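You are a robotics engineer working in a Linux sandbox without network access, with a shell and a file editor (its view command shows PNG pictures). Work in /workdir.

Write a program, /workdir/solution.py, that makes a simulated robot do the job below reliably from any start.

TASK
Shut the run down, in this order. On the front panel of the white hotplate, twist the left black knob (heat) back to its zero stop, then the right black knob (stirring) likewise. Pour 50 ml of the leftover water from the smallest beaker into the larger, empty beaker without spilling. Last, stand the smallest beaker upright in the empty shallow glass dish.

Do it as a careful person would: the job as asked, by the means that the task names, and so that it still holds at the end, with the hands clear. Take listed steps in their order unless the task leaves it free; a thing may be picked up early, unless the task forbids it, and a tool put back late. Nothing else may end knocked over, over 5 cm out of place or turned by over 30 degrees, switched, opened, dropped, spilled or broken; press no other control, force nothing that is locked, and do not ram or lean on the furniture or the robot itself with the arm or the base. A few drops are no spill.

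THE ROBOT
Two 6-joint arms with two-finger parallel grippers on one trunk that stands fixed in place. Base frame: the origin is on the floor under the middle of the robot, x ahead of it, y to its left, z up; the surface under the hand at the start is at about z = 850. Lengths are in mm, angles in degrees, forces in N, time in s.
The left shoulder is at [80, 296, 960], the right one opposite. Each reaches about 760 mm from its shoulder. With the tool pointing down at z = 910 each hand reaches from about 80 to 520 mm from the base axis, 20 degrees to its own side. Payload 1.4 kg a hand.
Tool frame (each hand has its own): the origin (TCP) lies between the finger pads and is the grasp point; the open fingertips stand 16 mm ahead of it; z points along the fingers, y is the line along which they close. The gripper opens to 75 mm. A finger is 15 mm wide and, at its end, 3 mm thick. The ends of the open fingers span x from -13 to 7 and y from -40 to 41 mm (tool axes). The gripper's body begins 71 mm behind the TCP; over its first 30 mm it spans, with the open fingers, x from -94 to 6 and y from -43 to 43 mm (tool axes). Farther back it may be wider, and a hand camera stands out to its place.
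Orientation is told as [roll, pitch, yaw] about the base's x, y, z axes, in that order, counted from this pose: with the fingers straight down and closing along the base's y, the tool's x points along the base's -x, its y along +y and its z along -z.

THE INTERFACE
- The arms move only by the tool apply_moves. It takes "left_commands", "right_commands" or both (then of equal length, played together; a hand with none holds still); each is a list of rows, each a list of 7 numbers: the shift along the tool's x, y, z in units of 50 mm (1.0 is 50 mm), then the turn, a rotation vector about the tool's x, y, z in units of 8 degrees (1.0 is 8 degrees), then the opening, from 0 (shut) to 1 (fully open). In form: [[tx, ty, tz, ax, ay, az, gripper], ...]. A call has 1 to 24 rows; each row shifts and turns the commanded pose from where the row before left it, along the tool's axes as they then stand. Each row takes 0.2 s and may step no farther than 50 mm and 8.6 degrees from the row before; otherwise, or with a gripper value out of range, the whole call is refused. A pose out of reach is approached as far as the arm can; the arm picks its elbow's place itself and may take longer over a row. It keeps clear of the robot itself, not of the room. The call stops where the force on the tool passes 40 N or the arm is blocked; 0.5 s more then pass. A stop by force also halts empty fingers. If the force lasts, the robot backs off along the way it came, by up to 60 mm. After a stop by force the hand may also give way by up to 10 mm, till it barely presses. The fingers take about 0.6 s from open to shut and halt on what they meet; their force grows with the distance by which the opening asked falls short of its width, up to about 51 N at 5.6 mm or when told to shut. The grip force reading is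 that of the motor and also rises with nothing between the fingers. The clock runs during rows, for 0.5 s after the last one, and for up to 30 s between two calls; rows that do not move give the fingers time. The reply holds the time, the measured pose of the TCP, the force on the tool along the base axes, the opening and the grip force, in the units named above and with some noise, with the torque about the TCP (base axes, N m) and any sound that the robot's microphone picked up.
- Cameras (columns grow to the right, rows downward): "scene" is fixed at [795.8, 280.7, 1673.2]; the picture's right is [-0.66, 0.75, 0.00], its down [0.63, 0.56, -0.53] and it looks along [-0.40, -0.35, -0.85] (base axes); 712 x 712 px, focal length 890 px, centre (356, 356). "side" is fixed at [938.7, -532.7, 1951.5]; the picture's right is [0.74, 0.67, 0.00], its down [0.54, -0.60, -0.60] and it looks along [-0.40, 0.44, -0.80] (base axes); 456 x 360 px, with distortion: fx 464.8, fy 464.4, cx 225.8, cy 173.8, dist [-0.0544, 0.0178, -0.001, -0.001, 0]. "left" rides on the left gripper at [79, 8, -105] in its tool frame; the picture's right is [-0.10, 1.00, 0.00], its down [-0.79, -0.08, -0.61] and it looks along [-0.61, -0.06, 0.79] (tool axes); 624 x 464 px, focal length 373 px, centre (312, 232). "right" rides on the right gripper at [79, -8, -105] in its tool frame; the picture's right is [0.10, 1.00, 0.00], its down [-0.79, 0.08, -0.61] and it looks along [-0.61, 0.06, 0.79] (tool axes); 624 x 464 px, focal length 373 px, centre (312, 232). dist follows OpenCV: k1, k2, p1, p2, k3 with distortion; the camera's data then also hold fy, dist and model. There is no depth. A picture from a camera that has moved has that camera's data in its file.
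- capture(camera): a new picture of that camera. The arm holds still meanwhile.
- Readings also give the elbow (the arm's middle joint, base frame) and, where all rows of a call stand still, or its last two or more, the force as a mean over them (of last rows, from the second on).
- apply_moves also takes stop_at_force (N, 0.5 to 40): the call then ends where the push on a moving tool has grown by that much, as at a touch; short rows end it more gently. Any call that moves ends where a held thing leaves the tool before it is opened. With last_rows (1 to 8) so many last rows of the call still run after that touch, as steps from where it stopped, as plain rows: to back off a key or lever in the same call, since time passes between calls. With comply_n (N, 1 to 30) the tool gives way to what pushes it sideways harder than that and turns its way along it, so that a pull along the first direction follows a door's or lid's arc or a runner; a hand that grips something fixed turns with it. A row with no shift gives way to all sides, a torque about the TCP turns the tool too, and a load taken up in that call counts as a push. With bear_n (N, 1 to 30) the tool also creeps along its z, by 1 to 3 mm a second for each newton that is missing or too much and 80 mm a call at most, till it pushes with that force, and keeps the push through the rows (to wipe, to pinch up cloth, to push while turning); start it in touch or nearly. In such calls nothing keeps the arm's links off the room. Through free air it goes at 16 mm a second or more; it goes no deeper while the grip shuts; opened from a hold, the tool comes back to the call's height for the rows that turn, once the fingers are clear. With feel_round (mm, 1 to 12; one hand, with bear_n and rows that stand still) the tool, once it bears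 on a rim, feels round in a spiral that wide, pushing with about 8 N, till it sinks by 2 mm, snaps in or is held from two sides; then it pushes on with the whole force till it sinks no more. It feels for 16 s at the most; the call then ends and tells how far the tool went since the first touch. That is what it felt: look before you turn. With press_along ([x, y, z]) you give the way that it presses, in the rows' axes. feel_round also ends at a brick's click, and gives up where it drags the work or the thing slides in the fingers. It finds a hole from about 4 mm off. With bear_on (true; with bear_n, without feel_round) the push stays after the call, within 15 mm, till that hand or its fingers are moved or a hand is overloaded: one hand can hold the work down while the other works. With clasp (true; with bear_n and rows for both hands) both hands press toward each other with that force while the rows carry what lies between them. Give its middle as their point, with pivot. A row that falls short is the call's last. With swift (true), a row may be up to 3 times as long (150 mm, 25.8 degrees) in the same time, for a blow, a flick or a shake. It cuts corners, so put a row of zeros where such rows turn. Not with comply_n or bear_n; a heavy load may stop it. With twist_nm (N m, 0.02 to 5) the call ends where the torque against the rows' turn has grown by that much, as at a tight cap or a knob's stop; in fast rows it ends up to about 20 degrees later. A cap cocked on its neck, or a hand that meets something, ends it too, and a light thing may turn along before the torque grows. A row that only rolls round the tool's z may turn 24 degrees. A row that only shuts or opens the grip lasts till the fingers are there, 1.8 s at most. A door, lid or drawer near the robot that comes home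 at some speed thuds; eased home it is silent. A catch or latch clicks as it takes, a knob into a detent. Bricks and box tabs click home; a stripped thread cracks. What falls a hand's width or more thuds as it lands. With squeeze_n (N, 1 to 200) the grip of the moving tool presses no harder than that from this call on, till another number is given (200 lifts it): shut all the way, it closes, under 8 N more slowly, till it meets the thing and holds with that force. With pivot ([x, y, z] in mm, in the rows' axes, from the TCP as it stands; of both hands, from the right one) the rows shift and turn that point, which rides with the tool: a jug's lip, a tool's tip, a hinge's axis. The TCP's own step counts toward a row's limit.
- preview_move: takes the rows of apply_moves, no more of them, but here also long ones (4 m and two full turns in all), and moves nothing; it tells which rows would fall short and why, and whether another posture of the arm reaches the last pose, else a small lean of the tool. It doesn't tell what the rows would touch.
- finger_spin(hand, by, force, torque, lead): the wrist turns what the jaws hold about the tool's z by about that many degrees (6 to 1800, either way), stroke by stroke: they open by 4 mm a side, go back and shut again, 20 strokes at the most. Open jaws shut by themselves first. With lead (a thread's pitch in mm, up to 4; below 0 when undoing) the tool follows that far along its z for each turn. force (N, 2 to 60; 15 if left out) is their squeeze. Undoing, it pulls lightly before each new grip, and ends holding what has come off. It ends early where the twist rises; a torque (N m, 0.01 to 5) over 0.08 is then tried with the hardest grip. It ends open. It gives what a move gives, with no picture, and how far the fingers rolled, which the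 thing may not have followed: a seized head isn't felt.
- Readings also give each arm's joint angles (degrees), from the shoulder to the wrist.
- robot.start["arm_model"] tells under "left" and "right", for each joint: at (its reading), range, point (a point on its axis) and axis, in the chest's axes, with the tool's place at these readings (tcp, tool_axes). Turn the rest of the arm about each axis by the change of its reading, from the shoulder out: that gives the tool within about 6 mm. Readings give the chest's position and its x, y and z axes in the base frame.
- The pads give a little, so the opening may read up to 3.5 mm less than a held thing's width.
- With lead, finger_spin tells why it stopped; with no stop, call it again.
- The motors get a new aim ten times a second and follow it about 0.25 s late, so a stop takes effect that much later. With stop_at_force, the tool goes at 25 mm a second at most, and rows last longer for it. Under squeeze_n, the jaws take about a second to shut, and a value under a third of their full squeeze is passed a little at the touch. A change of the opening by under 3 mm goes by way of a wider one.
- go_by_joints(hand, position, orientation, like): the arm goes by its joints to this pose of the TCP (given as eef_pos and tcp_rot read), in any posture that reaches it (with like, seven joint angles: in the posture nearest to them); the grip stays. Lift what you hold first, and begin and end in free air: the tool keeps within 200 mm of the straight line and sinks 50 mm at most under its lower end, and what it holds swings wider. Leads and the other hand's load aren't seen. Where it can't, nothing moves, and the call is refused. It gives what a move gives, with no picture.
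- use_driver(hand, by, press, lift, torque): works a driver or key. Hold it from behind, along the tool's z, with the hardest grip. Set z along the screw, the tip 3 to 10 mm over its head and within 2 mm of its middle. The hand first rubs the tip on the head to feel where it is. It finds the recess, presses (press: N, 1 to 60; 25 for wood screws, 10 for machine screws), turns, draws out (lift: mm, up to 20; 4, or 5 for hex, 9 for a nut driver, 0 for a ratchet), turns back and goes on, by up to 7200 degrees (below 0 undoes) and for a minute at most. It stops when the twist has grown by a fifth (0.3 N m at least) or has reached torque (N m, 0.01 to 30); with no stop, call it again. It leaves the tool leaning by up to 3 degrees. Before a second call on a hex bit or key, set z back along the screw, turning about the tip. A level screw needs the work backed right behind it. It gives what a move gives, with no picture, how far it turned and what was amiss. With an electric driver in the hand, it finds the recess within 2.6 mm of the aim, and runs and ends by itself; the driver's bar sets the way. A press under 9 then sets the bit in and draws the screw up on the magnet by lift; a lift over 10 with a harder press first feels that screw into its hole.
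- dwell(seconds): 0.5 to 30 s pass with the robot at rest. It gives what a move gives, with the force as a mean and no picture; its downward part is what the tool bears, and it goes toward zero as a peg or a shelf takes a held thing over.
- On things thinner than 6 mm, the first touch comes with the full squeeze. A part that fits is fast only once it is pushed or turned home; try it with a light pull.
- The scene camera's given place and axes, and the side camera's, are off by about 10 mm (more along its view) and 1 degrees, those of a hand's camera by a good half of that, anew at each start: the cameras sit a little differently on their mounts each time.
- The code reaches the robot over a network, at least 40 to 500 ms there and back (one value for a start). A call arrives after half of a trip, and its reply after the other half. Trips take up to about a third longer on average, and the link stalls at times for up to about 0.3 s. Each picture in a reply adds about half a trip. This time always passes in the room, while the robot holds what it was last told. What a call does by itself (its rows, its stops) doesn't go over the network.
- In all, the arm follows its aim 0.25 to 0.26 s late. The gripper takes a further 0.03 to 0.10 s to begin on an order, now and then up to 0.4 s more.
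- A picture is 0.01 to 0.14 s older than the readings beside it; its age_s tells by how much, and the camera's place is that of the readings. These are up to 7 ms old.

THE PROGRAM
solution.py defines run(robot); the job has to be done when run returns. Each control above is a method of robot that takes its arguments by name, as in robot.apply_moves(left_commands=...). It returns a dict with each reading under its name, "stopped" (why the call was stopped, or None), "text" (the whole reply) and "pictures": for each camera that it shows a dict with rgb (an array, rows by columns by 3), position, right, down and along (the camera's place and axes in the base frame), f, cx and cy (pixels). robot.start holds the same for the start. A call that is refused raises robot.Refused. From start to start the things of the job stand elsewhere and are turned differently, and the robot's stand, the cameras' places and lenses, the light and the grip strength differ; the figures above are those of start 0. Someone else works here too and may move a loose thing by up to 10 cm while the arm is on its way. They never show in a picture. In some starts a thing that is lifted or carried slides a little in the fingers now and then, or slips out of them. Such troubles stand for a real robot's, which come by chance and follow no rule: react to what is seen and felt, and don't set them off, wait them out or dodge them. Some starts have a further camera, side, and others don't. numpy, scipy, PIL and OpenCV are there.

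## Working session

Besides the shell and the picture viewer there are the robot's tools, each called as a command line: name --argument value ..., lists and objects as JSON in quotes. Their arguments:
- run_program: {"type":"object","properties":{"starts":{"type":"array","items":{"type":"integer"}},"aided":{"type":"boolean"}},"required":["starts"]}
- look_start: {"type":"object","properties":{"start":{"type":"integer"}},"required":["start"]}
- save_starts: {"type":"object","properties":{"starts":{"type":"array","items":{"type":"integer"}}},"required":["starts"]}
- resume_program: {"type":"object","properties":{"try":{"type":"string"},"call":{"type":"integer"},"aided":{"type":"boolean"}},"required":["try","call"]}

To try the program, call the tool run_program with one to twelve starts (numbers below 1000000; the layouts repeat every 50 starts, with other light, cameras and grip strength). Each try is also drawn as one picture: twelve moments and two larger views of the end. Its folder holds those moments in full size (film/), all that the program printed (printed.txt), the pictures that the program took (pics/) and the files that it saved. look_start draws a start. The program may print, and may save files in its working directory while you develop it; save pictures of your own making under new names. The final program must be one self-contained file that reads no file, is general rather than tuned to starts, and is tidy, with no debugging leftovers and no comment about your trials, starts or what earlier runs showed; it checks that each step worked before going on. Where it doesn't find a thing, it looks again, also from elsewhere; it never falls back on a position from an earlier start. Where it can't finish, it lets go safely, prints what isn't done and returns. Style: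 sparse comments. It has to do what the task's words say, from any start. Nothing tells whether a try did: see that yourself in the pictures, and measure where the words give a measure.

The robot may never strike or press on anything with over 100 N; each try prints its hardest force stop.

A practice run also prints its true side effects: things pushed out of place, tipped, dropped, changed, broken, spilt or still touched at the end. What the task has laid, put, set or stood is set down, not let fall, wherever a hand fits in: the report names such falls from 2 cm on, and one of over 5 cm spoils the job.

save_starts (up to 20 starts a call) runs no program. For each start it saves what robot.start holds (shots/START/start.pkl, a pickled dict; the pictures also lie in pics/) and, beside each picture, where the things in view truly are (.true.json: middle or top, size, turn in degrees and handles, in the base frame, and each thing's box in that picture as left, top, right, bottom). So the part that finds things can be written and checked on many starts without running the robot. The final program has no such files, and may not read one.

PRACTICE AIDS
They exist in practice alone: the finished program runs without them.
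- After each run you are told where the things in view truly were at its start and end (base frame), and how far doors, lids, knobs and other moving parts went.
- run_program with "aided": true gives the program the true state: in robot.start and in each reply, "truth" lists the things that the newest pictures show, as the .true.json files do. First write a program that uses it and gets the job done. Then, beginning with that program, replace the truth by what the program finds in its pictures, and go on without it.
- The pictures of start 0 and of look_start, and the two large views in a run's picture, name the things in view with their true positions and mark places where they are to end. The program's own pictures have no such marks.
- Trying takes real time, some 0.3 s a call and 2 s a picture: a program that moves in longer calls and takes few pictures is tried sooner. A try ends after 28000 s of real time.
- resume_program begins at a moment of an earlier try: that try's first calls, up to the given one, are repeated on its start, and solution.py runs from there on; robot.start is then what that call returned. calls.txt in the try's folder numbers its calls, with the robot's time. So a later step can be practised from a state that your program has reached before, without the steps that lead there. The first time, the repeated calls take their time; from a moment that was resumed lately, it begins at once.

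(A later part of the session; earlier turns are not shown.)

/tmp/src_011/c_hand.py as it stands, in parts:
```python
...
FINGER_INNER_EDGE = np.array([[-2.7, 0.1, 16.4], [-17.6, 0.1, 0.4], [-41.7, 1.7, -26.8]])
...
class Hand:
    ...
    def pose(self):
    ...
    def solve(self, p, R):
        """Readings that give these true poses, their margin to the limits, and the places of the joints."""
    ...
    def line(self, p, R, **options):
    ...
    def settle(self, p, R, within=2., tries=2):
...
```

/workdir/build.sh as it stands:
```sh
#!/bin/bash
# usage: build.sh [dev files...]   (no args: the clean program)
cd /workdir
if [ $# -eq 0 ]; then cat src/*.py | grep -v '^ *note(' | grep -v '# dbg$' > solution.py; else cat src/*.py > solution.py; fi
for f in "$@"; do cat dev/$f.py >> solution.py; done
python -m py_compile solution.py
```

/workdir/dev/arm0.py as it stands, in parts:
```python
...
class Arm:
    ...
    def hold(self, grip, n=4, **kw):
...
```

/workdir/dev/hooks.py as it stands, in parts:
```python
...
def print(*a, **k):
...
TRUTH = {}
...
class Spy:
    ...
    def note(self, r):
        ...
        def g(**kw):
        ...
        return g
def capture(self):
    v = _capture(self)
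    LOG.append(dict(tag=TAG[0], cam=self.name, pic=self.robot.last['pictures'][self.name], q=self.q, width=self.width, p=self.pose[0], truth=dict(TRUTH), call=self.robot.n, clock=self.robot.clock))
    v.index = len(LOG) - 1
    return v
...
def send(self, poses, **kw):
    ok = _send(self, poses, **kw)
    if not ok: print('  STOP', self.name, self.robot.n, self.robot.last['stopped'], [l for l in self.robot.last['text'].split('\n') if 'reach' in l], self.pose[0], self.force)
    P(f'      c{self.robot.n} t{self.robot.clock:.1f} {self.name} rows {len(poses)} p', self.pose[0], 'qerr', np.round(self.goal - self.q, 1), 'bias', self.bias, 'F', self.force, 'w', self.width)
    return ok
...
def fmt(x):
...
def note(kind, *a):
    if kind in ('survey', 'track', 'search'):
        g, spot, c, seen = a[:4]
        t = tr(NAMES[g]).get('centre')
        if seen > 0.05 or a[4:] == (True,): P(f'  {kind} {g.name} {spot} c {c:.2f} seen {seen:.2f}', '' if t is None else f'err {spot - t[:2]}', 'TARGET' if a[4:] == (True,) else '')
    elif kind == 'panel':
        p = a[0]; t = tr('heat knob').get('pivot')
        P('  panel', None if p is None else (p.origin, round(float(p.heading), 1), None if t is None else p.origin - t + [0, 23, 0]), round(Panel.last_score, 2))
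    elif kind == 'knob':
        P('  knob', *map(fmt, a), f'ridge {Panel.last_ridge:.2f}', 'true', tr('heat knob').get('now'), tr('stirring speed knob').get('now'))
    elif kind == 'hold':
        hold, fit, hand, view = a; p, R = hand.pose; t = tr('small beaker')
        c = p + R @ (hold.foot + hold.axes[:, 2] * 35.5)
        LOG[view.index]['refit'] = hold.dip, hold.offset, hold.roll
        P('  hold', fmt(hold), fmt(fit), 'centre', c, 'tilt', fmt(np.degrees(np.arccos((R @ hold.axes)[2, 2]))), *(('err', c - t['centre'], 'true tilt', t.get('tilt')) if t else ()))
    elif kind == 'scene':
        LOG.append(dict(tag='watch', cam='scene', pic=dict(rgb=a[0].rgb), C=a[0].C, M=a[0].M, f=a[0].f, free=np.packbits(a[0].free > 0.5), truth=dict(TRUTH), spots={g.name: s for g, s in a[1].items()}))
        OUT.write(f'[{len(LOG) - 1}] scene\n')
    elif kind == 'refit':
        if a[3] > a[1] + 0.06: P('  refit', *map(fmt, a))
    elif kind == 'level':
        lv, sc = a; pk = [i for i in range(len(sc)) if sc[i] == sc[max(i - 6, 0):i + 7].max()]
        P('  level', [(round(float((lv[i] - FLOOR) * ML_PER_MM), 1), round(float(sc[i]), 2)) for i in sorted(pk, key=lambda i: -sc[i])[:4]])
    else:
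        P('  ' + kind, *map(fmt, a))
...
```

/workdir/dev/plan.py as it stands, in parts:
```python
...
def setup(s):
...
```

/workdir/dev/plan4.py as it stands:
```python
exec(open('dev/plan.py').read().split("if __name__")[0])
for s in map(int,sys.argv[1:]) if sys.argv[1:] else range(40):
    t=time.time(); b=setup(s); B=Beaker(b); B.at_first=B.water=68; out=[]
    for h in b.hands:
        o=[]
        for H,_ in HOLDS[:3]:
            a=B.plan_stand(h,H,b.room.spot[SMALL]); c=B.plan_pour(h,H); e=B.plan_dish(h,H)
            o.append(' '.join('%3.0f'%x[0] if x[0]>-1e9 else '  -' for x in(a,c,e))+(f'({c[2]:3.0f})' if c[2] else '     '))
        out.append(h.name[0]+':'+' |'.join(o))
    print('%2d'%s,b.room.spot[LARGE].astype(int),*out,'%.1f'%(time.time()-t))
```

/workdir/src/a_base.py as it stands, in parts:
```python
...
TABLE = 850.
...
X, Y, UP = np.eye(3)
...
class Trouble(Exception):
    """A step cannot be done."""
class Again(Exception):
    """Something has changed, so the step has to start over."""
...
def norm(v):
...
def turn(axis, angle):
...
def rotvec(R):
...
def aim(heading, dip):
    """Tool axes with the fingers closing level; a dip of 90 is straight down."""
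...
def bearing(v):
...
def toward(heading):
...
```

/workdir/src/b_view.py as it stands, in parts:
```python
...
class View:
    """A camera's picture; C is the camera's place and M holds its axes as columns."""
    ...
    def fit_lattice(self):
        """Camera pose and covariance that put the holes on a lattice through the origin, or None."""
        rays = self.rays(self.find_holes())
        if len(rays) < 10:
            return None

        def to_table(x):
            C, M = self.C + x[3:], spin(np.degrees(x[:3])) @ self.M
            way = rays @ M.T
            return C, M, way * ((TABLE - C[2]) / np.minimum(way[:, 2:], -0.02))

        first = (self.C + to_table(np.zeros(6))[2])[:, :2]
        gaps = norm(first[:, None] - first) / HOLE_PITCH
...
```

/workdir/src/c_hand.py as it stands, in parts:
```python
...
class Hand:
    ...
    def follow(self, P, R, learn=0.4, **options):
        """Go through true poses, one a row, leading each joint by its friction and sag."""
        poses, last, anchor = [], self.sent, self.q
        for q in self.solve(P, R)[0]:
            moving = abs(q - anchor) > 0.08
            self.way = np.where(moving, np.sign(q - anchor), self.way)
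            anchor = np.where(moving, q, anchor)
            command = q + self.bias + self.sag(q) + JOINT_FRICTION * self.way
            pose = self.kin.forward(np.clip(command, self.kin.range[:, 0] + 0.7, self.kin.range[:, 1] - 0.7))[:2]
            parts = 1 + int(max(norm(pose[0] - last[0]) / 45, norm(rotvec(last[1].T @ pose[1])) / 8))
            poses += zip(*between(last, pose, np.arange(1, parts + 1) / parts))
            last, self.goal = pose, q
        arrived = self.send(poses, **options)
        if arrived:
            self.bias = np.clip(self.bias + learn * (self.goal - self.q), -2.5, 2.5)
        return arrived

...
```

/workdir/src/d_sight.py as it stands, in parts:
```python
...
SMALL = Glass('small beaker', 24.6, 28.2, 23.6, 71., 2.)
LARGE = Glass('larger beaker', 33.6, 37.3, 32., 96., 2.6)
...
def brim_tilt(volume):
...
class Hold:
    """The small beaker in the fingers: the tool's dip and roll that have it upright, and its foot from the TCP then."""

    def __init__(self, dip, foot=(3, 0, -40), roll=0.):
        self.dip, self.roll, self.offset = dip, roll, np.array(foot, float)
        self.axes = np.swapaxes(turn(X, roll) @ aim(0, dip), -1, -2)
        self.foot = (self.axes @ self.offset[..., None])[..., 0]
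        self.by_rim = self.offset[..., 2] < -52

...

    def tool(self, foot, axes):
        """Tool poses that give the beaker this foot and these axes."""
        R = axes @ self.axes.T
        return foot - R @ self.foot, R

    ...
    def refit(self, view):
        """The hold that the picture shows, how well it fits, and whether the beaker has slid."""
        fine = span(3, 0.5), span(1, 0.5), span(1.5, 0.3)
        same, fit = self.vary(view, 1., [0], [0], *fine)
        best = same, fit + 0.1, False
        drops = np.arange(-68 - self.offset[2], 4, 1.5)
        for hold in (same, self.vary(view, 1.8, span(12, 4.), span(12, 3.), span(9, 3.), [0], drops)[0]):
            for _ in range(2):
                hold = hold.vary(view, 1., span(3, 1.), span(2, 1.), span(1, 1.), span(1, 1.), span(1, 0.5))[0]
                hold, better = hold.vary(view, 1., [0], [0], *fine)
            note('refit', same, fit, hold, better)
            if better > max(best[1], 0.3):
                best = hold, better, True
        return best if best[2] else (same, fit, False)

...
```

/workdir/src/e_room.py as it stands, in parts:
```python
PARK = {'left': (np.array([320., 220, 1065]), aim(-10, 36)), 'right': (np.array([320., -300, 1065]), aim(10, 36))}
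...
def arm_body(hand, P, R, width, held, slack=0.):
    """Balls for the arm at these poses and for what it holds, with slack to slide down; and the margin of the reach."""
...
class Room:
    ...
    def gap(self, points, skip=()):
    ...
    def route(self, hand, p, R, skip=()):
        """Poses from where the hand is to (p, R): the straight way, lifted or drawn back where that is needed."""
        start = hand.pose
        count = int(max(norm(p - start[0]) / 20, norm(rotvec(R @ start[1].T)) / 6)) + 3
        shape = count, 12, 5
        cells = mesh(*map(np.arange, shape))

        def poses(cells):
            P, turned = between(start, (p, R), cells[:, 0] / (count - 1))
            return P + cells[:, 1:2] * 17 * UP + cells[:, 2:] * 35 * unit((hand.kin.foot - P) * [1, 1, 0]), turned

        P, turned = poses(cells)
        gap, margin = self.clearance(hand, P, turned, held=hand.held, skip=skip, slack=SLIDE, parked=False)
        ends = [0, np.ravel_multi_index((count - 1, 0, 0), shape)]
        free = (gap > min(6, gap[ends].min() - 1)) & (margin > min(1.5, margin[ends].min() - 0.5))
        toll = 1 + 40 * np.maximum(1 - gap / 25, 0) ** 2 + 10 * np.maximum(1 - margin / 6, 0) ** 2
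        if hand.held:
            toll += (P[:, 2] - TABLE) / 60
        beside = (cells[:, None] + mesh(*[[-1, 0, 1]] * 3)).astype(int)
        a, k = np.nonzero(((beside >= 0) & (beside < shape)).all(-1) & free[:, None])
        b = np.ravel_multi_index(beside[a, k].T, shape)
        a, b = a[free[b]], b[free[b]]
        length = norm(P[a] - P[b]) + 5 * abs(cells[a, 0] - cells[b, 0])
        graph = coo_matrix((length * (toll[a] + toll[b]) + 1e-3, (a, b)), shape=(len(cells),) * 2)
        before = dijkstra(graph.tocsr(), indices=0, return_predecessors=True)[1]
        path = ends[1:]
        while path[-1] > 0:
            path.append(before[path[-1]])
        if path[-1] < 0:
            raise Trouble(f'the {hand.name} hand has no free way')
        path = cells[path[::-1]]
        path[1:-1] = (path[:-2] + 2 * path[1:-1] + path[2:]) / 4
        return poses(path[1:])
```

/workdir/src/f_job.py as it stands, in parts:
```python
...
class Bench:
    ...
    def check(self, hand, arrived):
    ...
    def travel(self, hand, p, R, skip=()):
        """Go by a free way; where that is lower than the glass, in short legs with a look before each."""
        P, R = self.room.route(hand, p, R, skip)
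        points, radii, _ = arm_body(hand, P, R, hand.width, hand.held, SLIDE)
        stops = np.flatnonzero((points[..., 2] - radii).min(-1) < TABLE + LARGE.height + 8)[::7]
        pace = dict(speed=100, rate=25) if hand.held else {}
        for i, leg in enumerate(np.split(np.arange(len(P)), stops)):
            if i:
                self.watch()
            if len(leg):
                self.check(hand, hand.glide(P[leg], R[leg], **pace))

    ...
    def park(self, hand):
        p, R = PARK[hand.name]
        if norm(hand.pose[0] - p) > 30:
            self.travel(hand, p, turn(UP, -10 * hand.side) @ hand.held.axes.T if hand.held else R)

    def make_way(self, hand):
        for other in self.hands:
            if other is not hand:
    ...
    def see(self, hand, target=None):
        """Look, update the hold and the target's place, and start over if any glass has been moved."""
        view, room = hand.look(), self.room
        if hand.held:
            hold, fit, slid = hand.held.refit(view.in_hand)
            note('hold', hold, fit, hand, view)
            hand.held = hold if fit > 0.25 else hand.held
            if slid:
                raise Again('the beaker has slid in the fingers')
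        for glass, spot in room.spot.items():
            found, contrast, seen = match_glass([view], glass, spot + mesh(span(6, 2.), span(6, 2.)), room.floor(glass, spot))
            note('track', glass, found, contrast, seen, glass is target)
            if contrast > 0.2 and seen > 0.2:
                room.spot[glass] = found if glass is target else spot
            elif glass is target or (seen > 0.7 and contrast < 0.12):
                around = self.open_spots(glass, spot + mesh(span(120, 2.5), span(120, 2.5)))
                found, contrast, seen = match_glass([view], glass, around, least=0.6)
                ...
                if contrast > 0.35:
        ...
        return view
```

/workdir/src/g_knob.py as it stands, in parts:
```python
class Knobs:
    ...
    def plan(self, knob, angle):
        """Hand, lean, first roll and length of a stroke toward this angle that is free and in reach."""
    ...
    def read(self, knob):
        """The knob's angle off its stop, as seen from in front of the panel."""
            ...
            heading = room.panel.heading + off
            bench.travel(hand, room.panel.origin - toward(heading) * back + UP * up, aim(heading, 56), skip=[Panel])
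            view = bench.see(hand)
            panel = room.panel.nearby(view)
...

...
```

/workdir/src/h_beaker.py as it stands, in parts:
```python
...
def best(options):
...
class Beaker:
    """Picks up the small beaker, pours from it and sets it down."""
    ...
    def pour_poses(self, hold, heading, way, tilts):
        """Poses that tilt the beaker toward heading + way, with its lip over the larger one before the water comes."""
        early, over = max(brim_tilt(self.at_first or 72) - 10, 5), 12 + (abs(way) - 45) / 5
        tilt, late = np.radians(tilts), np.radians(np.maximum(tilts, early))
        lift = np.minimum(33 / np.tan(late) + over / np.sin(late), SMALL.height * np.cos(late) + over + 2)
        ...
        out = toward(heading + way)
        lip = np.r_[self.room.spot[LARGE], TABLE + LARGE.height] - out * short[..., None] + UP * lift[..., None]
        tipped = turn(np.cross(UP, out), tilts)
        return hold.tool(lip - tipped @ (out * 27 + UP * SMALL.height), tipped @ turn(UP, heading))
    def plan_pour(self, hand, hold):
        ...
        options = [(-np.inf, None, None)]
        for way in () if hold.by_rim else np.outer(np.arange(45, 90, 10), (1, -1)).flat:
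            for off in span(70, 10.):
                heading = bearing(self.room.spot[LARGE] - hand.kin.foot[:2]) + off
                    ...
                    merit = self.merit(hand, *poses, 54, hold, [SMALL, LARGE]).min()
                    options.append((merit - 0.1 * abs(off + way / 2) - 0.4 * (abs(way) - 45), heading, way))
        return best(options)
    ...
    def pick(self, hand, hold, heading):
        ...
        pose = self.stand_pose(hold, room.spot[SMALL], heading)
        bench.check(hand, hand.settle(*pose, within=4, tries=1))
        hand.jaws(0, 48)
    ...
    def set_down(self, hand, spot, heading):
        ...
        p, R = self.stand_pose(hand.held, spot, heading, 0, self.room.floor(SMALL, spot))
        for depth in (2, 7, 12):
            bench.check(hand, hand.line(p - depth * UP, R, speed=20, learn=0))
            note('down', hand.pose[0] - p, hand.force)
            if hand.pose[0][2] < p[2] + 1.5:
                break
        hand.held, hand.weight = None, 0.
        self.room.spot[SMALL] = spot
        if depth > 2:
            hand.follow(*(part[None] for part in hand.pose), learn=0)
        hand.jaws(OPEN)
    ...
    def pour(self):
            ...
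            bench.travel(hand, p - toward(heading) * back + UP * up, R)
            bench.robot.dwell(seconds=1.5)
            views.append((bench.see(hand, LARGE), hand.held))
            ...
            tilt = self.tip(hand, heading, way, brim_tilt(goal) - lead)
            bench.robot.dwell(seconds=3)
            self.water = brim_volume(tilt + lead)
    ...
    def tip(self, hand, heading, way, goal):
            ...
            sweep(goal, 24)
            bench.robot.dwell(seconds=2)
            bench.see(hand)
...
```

View /workdir/dev/v.png

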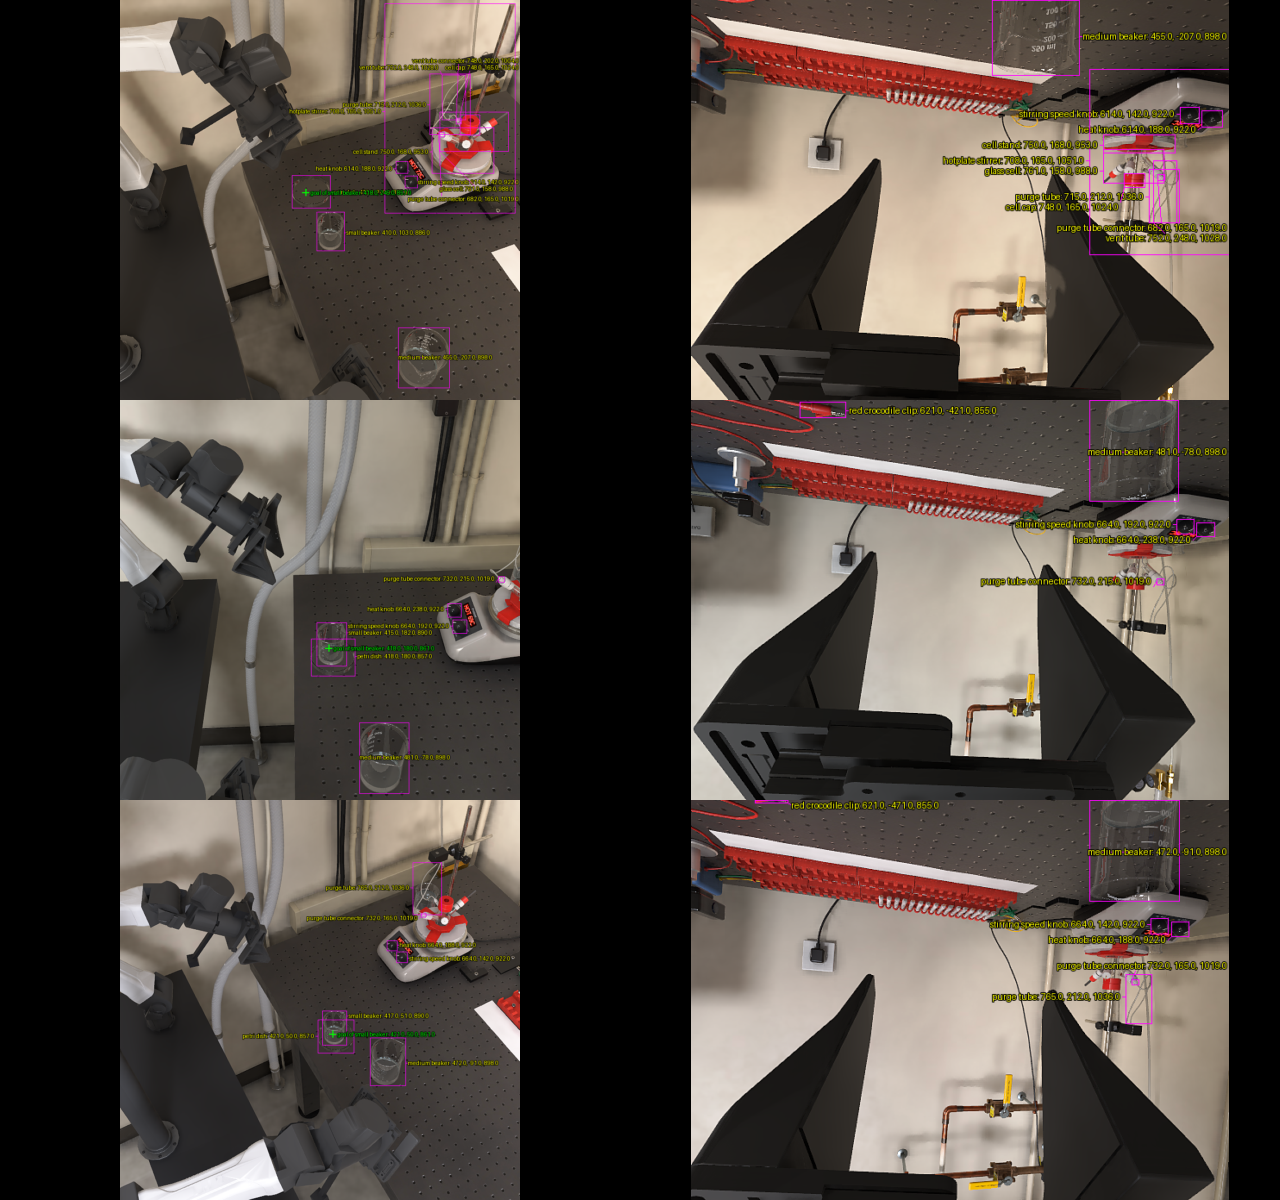

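```bash
cd /workdir && cat > /tmp/c.py <<'E'
exec(open('dev/plan.py').read().split("if __name__")[0])
b=setup(3); B=Beaker(b); B.at_first=68; h=b.hands[1]
tilts=np.array([0,12,25,37,48,60,70,79.])
for H in (Hold(36),Hold(36,(-0.6,0,-40.6)),Hold(36,(7,0,-40)),Hold(41),Hold(41,(0,0,-41)),Hold(41,(5,0,-30)),Hold(47)):
  local=(FINGER_INNER_EDGE-H.foot)@H.axes
  print(H.dip,H.offset,'edge',np.interp(71,local[:,2],local[:,0]).round(1))
  for way in (35,45,55,65):
    heading=bearing(b.room.spot[LARGE]-h.kin.foot[:2])+30
    poses=B.pour_poses(H,heading,way,tilts)
    pts,rad,m=arm_body(h,*poses,54,None); g=b.room.gap(pts,[SMALL])-rad
    k=np.unravel_index(g.argmin(),g.shape); loc=poses[1][k[0]].T@(pts[k]-poses[0][k[0]])
    print('   ',way,g.min(1),loc)
E
python /tmp/c.py
```

```text
36 [  3.   0. -40.] edge 3.9
    35 [29.9 25.2 22.6 24.  15.7  9.9  9.1  9.7] [-3.  29.7 16.4]
    45 [28.  23.8 22.1 25.2 14.7  9.6  7.8  8.1] [-3.  29.7 16.4]
    55 [27.4 23.7 23.1 27.  15.2 10.4  7.9  7.8] [-3.  29.7 16.4]
    65 [28.3 25.  25.2 29.3 16.7 11.1  9.3  8.8] [-3.  29.7 16.4]
36 [ -0.6   0.  -40.6] edge 7.6
    35 [27.4 22.7 20.1 22.5 12.9  7.3  5.8  6.4] [-3.  29.7 16.4]
    45 [25.9 21.7 20.5 24.1 12.9  7.7  5.2  5.2] [-3.  29.7 16.4]
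    55 [26.1 22.4 22.2 26.2 14.1  8.7  6.1  5.5] [-3.  29.7 16.4]
    65 [27.7 24.5 24.9 28.9 16.   9.7  8.   7.3] [-3.  29.7 16.4]
36 [  7.   0. -40.] edge -0.1
    35 [32.8 28.1 25.9 26.5 18.2 13.4 12.8 13.2] [-3.  29.7 16.4]
    45 [31.  26.8 24.7 26.9 17.6 12.2 10.9 11.2] [-3.  29.7 16.4]
    55 [29.6 25.9 24.8 28.4 17.2 12.4 10.3 10.3] [-3.  29.7 16.4]
    65 [29.7 26.4 26.2 30.4 18.  13.1 10.9 10.5] [-3.  29.7 16.4]
41 [  3.   0. -40.] edge 6.5
    35 [29.5 24.9 23.1 24.2 15.2 10.2 10.  10.1] [-3.  29.7 16.4]
    45 [28.6 24.4 22.4 25.1 15.3  9.5  8.3  9.1] [-3.  29.7 16.4]
    55 [27.6 23.9 23.  26.8 15.3 10.1  8.1  8.5] [-3.  29.7 16.4]
    65 [28.1 24.8 24.8 29.  16.6 11.6  9.2  9.2] [-3.  29.7 16.4]
41 [  0.   0. -41.] edge 9.6
    35 [28.1 23.5 21.3 23.2 14.1  7.9  7.1  7.9] [-3.  29.7 16.4]
    45 [27.  22.8 21.2 24.6 13.7  8.1  6.   6.4] [-3.  29.7 16.4]
    55 [26.7 23.  22.6 26.6 14.6  9.2  6.5  6.4] [-3.  29.7 16.4]
    65 [27.9 24.7 24.9 29.1 16.4 10.4  8.3  7.8] [-3.  29.7 16.4]
41 [  5.   0. -30.] edge 3.2
    35 [26.4 21.9 18.5 19.5 12.4 12.7 12.1 12. ] [-18.   32.2   0.4]
    45 [24.  19.9 17.9 19.3 11.2 11.3  9.9 10.2] [-11.  31.   8.]
    55 [23.4 19.7 18.1 19.8 11.6  9.8  9.2  9.1] [-11.  31.   8.]
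    65 [22.4 19.4 18.3 21.6 12.8  9.8  9.8  9.3] [-11.  31.   8.]
47 [  3.   0. -40.] edge 9.7
    35 [29.4 24.7 22.6 24.7 14.9 10.9 11.2  9.6] [-11.  31.   8.]
    45 [28.5 24.4 23.1 25.2 15.5  9.6  9.3  8.7] [-11.  31.   8.]
    55 [28.  24.3 23.2 26.7 15.8  9.9  8.6  8.7] [-3.  29.7 16.4]
    65 [28.1 24.8 24.7 28.8 16.6 11.3  9.4  8.9] [-55.  47. -42.]
```

```bash
cd /workdir && cp -r src /tmp/src_bak_017 && python - <<'E'
def edit(p, *pairs):
    s=open(p).read()
    for a,b in pairs:
        assert s.count(a)==1,(p,a,s.count(a))
        s=s.replace(a,b)
    open(p,'w').write(s)
edit('src/c_hand.py',
("self.bias = np.clip(self.bias + learn * (self.goal - self.q), -2.5, 2.5)","self.bias = np.clip(self.bias + learn * np.clip(self.goal - self.q, -1, 1), -2, 2)"),
("""    def capture(self):
        view = View(self.robot.capture(camera=self.name)['pictures'][self.name])
""","""    def wait(self, seconds):
        self.read(self.robot.dwell(seconds=seconds))

    def capture(self):
        \"\"\"A picture taken once the arm has come to rest.\"\"\"
        for _ in range(4):
            before, reply = self.reading[0], self.robot.capture(camera=self.name)
            self.read(reply)
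            note('rest', norm(self.reading[0] - before))
            if norm(self.reading[0] - before) < 1:
                break
            self.wait(0.6)
        view = View(reply['pictures'][self.name])
"""))
edit('src/d_sight.py',
("def __init__(self, dip, foot=(3, 0, -40), roll=0.):","def __init__(self, dip, foot=(6, 0, -40), roll=0.):"),
("""    def tool(self, foot, axes):
""","""    def stream_gap(self, way):
        \"\"\"How far ahead of the finger's edge the water leaves the rim when poured this way.\"\"\"
        edge = (FINGER_INNER_EDGE - self.foot) @ self.axes
        return SMALL.wall * np.cos(np.radians(way)) - np.interp(SMALL.height, edge[:, 2], edge[:, 0])

    def tool(self, foot, axes):
"""),
("""            if better > max(best[1], 0.3):
""","""            change = max(abs(hold.dip - self.dip), abs(hold.roll - self.roll), 1.5 * abs(hold.offset[2] - self.offset[2]))
            if better > max(best[1], 0.3) and change > 5.5:
"""))
edit('src/e_room.py',
("free = (gap > min(6, gap[ends].min() - 1))","free = (gap > min(2, gap[ends].min() - 1))"),
("toll = 1 + 40 * np.maximum(1 - gap / 25, 0) ** 2 + 10 * np.maximum(1 - margin / 6, 0) ** 2",
 "toll = 1 + 40 * np.maximum(1 - gap / 25, 0) ** 2 + 10 * np.maximum(1 - margin / 6, 0) ** 2 + 100 * np.maximum(6 - gap, 0)"),
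("raise Trouble(f'the {hand.name} hand has no free way')","return None"),
('the straight way, lifted or drawn back where that is needed."""','the straight way, lifted or drawn back as needed. Or None."""'))
edit('src/f_job.py',
("""        P, R = self.room.route(hand, p, R, skip)
""","""        route = self.room.route(hand, p, R, skip)
        if not route:
            self.lost = True
            raise Again(f'the {hand.name} hand has no free way')
        P, R = route
"""),
("""        p, R = PARK[hand.name]
        if norm(hand.pose[0] - p) > 30:
            self.travel(hand, p, turn(UP, -10 * hand.side) @ hand.held.axes.T if hand.held else R)
""","""        p, R = PARK[hand.name]
        if hand.held:
            R = turn(UP, -10 * hand.side) @ hand.held.axes.T
        if norm(hand.pose[0] - p) > 20 or norm(rotvec(R @ hand.pose[1].T)) > 8:
            self.travel(hand, p, R)
"""),
("if contrast > 0.2 and seen > 0.2:","if contrast > 0.2 and seen > 0.12:"))
edit('src/g_knob.py',
("""            bench.travel(hand, room.panel.origin - toward(heading) * back + UP * up, aim(heading, 56), skip=[Panel])
""","""            p, R = room.panel.origin - toward(heading) * back + UP * up, aim(heading, 56)
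            bench.travel(hand, p - toward(heading) * 2 * max(12 - hand.solve(p, R)[1], 0), R, skip=[Panel])
"""))
edit('src/h_beaker.py',
("""        lip = np.r_[self.room.spot[LARGE], TABLE + LARGE.height] - out * short[..., None] + UP * lift[..., None]
""","""        middle = np.r_[self.room.spot[LARGE], TABLE + LARGE.height] + toward(heading + way + 90 * np.sign(way)) * aside
        lip = middle - out * short[..., None] + UP * lift[..., None]
"""),
("""        early, over = max(brim_tilt(self.at_first or 72) - 10, 5), 12 + (abs(way) - 45) / 5
""","""        early = max(brim_tilt(self.at_first or 72) - 10, 5)
        over, aside = 12 + (abs(way) - 45) / 10, (abs(way) - 45) / 3
"""),
("""        for way in () if hold.by_rim else np.outer(np.arange(45, 90, 10), (1, -1)).flat:
""","""        for way in [way for way in (45, -45, 55, -55, 65, -65) if hold.stream_gap(way) > 3 and not hold.by_rim]:
            drawback = 0.4 * (abs(way) - 45) + 3 * max(10 - hold.stream_gap(way), 0)
"""),
("options.append((merit - 0.1 * abs(off + way / 2) - 0.4 * (abs(way) - 45), heading, way))","options.append((merit - 0.1 * abs(off + way / 2) - drawback, heading, way))"),
("hand.settle(*pose, within=4, tries=1)","hand.settle(*pose, within=4.5)"),
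("""        for depth in (2, 7, 12):
            bench.check(hand, hand.line(p - depth * UP, R, speed=20, learn=0))
            note('down', hand.pose[0] - p, hand.force)
            if hand.pose[0][2] < p[2] + 1.5:
                break
        hand.held, hand.weight = None, 0.
        self.room.spot[SMALL] = spot
""","""        for depth in (2, 7, 12):
            before = hand.pose[0][2]
            bench.check(hand, hand.line(p - depth * UP, R, speed=20, learn=0))
            note('down', hand.pose[0] - p, hand.force)
            if not p[2] + 1.5 < hand.pose[0][2] < before - 0.7:
                break
        self.room.spot[SMALL] = spot + (hand.pose[0] - p)[:2]
        hand.held, hand.weight = None, 0.
"""),
("bench.robot.dwell(seconds=1.5)","hand.wait(1.5)"),("bench.robot.dwell(seconds=3)","hand.wait(3)"),("bench.robot.dwell(seconds=2)","hand.wait(2)"))
edit('dev/hooks.py',("'bias', self.bias,","'bias', self.bias, 'way', self.way.astype(int),"),
("    elif kind == 'refit':","    elif kind == 'rest':\n        if a[0] > 0.5: P('  rest', fmt(a[0]))\n    elif kind == 'refit':"))
E
sed -i 's/^for s in map(int,sys.argv\[1:\]) if sys.argv\[1:\] else range(40):/for s in map(int,sys.argv[1:]) if sys.argv[1:] else range(40):/' dev/plan4.py; python dev/plan4.py
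```

```text
 0 [ 529 -276] l: 48   -  54      | 48   -  50      | -5   -  54      r: 51  50  54( 45) | 48  50  50( 45) | 50  49  54( 45) 2.2
 1 [ 612 -279] l: 54   -  54      | 49   -  50      | -8   -  54      r: 54  48  54( 45) | 50  49  50( 45) | 54  37  54( 55) 2.5
 2 [ 494 -251] l: 54   -  54      | 50   -  50      | 54   -  54      r: 54  50  50( 45) | 50  51  49( 45) | 54  50   -(-45) 2.6
 3 [ 455 -207] l: 54   -  54      | 50  -6  50(-65) | 54   -  54      r: 54  50 -18( 45) | 50  51  17( 45) | 54  50   -( 45) 2.3
 4 [ 501 -197] l: 49   -  54      | 46   -  50      | 51   -  54      r: 54  50  54( 45) | 50  51  50( 45) | 53  49  54( 45) 3.2
 5 [ 613 -159] l: 54   -  54      | 50   -  50      | 54   -  54      r: 54  44   -( 55) | 50  45  42( 55) | 54  25   -( 55) 2.6
 6 [ 594 -173] l: 53   -  54      | 48   -  50      | 54   -  54      r: 54  48  54( 45) | 50  49  50( 45) | 53  37  54( 55) 2.5
 7 [ 512 -248] l: 54   -  54      | 50   -  50      | 54   -  54      r: 54  50   -( 45) | 50  51  49( 45) | 54  49   -( 45) 2.2
 8 [ 613 -181] l: 53   -  54      | 50   -  50      |-11   -  54      r:  -  44   -( 55) |  -  48   -( 45) |  -  29   -( 55) 2.6
 9 [ 513 -177] l: 52   -  54      | 48   -  50      | 52   -  54      r: 36  50   -( 45) | 37  50   -( 45) | 32  49   -( 45) 2.6
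10 [ 450 -207] l: 54   -  54      | 50  20  50(-65) | 54   -  54      r: 54  50   -( 45) | 50  51  43( 45) | 54  50   -( 45) 2.1
11 [ 536 -228] l: 54   -  54      | 50   -  50      | 54   -  54      r: 49  50  54( 45) | 45  50  50( 45) | 49  49  54( 45) 2.4
12 [481 -78] l: 45  44  54( 55) | 43  48  50( 45) | 51  29  54( 55) r:  -  50  44( 45) |  -  50  47( 45) |  -  49  37( 45) 2.6
13 [ 599 -244] l: 52   -  54      | 47   -  50      | 44   -  54      r: 54  48  54( 45) | 50  49  50( 45) | 54  42  54(-45) 2.6
14 [ 621 -208] l: 54   -  54      | 50   -  50      | 54   -  54      r: 54  44  54( 55) | 50  47  50(-45) | 54  27  34(-55) 3.0
15 [513 -96] l: 54  31  54( 65) | 50  40  50( 65) | 54 -41  54( 65) r: 36  50  53( 45) | 40  50  50( 45) | 25  49  13( 45) 3.7
16 [ 471 -155] l: 40  22  54(-65) | 41  40  50(-65) | 39   -  54      r: 33  50  54( 45) | 34  51  50( 45) | 33  50  54( 45) 3.2
17 [484 -94] l: 42  44  54( 55) | 41  45  50( 55) | 43  21  54( 65) r: 14  50  54( 45) |  -  50  50( 45) | -6  49  54( 45) 2.6
18 [472 -91] l: 54  44  54( 55) | 50  47  50( 45) | 54  27  54( 55) r:  -  50  54( 45) | -9  51  50( 45) |  -  49  54( 45) 2.8
19 [ 574 -264] l: 52   -  54      | 47   -  50      | 52   -  54      r:  -  49  18( 45) | 42  50  33( 45) |  -  48   -( 45) 2.5
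20 [ 599 -110] l: 52   -  54      | 47   -  50      | 53   -  54      r:  -  44  42( 55) |  -  45  49( 55) |  -  24   -( 55) 2.5
21 [ 556 -265] l: 52   -  54      | 48   -  50      | 52   -  54      r: 49  50  54( 45) | 45  50  50( 45) | 50  49  54( 45) 2.6
22 [ 524 -194] l: 48   -  54      | 48   -  50      |  -   -  54      r: 32  50  54( 45) |-14  50  50( 45) | 42  49  54( 45) 3.5
23 [ 536 -287] l: 54   -  54      | 49   -  50      | 49   -  54      r: 54  50  54( 45) | 50  50  50( 45) | 54  49  54( 45) 3.2
24 [ 584 -215] l: 54   -  54      | 50   -  50      | 24   -  54      r: 54  49  47( 45) | 50  49  50( 45) | 54  48   -( 45) 2.7
25 [ 431 -197] l: 52  13  54(-65) | 47  31  50(-65) | 53   -  54      r: 51  50  54( 45) | 47  51  50( 45) | 51  50  54( 45) 2.1
26 [586 -41] l: 53   -  54      | 49  34  50( 65) | 51   -  54      r: 54  38  54( 55) | 50  44  50( 55) | 54  14  54( 65) 2.3
27 [638 -50] l: 53   -  54      | 48   -  50      | 53   -  54      r:  -   -  54      |  -  32  50( 65) |  -   -  54      2.4
28 [ 513 -280] l: 54   -  54      | 50   -  50      | 54   -  54      r: 45  50  54( 45) | 47  51  50( 45) |  6  49  54( 45) 2.0
29 [ 565 -127] l: 52   -  54      | 50   -  50      |  -   -  54      r: 16  49   -( 45) | 45  49   -( 45) |  -  48   -( 45) 2.4
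30 [ 512 -187] l: 54   -  54      | 50   -  50      | 54   -  54      r: 54  50  50( 45) | 50  50  50( 45) | 53  49   -( 45) 2.4
31 [ 556 -139] l: 52   -  54      | 49   -  50      | 52   -  54      r: 54  49  54( 45) | 50  49  50( 45) | 54  48  54( 45) 2.5
32 [ 598 -247] l: 54   -  54      | 49   -  50      | 54   -  54      r: 54  48  48( 45) | 50  49  47( 45) | 40  43  39(-45) 3.1
33 [ 556 -144] l: 54   -  54      | 50   -  50      | 54   -  54      r: 44  49  54( 45) | 46  49  50( 45) |  -  48  53( 45) 2.6
34 [ 489 -129] l: 36  27  54( 65) | 38  40  50( 65) | 42   -  54      r: 31  50  54( 45) |  -  51  50( 45) | 38  49  54( 45) 2.7
35 [535 -99] l:-18  11  54( 65) | 37  39  50( 65) |  -   -  54      r:  -  49   -( 45) |  -  50   -( 45) |  -  48   -( 45) 2.9
36 [ 486 -186] l: 42   -  54      | 43   -  50      | 47   -  54      r: 38  50  54( 45) | 37  51  50( 45) | 28  49  54( 45) 2.6
37 [ 518 -237] l: 54   -  54      | 50   -  50      | 54   -  54      r: 46  50  54( 45) | 44  51  50( 45) |  -  49  54( 45) 2.1
38 [ 585 -168] l: 53   -  54      | 48   -  50      | 54   -  54      r: 54  48  54( 45) | 50  49  50( 45) | 54  42  54(-45) 2.5
39 [ 594 -216] l: 53   -  54      | 49   -  50      | 54   -  54      r: 54  48  54( 45) | 50  49  50( 45) | 54  43  54( 45) 2.4
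```

```bash
cd /workdir && ./build.sh hooks; cat > dev/sum.sh <<'E'
#!/bin/bash
# summary of a batch's traces
for d in /workdir/runs/$1*; do echo "== $(basename $d)"; grep -E "^  (pour |pick|relay|poured|STOP|SOUND|TRUTH MOVED (med|pet))|Traceback|Error" $d/trace.txt | cut -c1-110 | tr -s ' ' | tr '\n' ';'; echo; done
E
chmod +x dev/sum.sh
```

```text
(no output)
```

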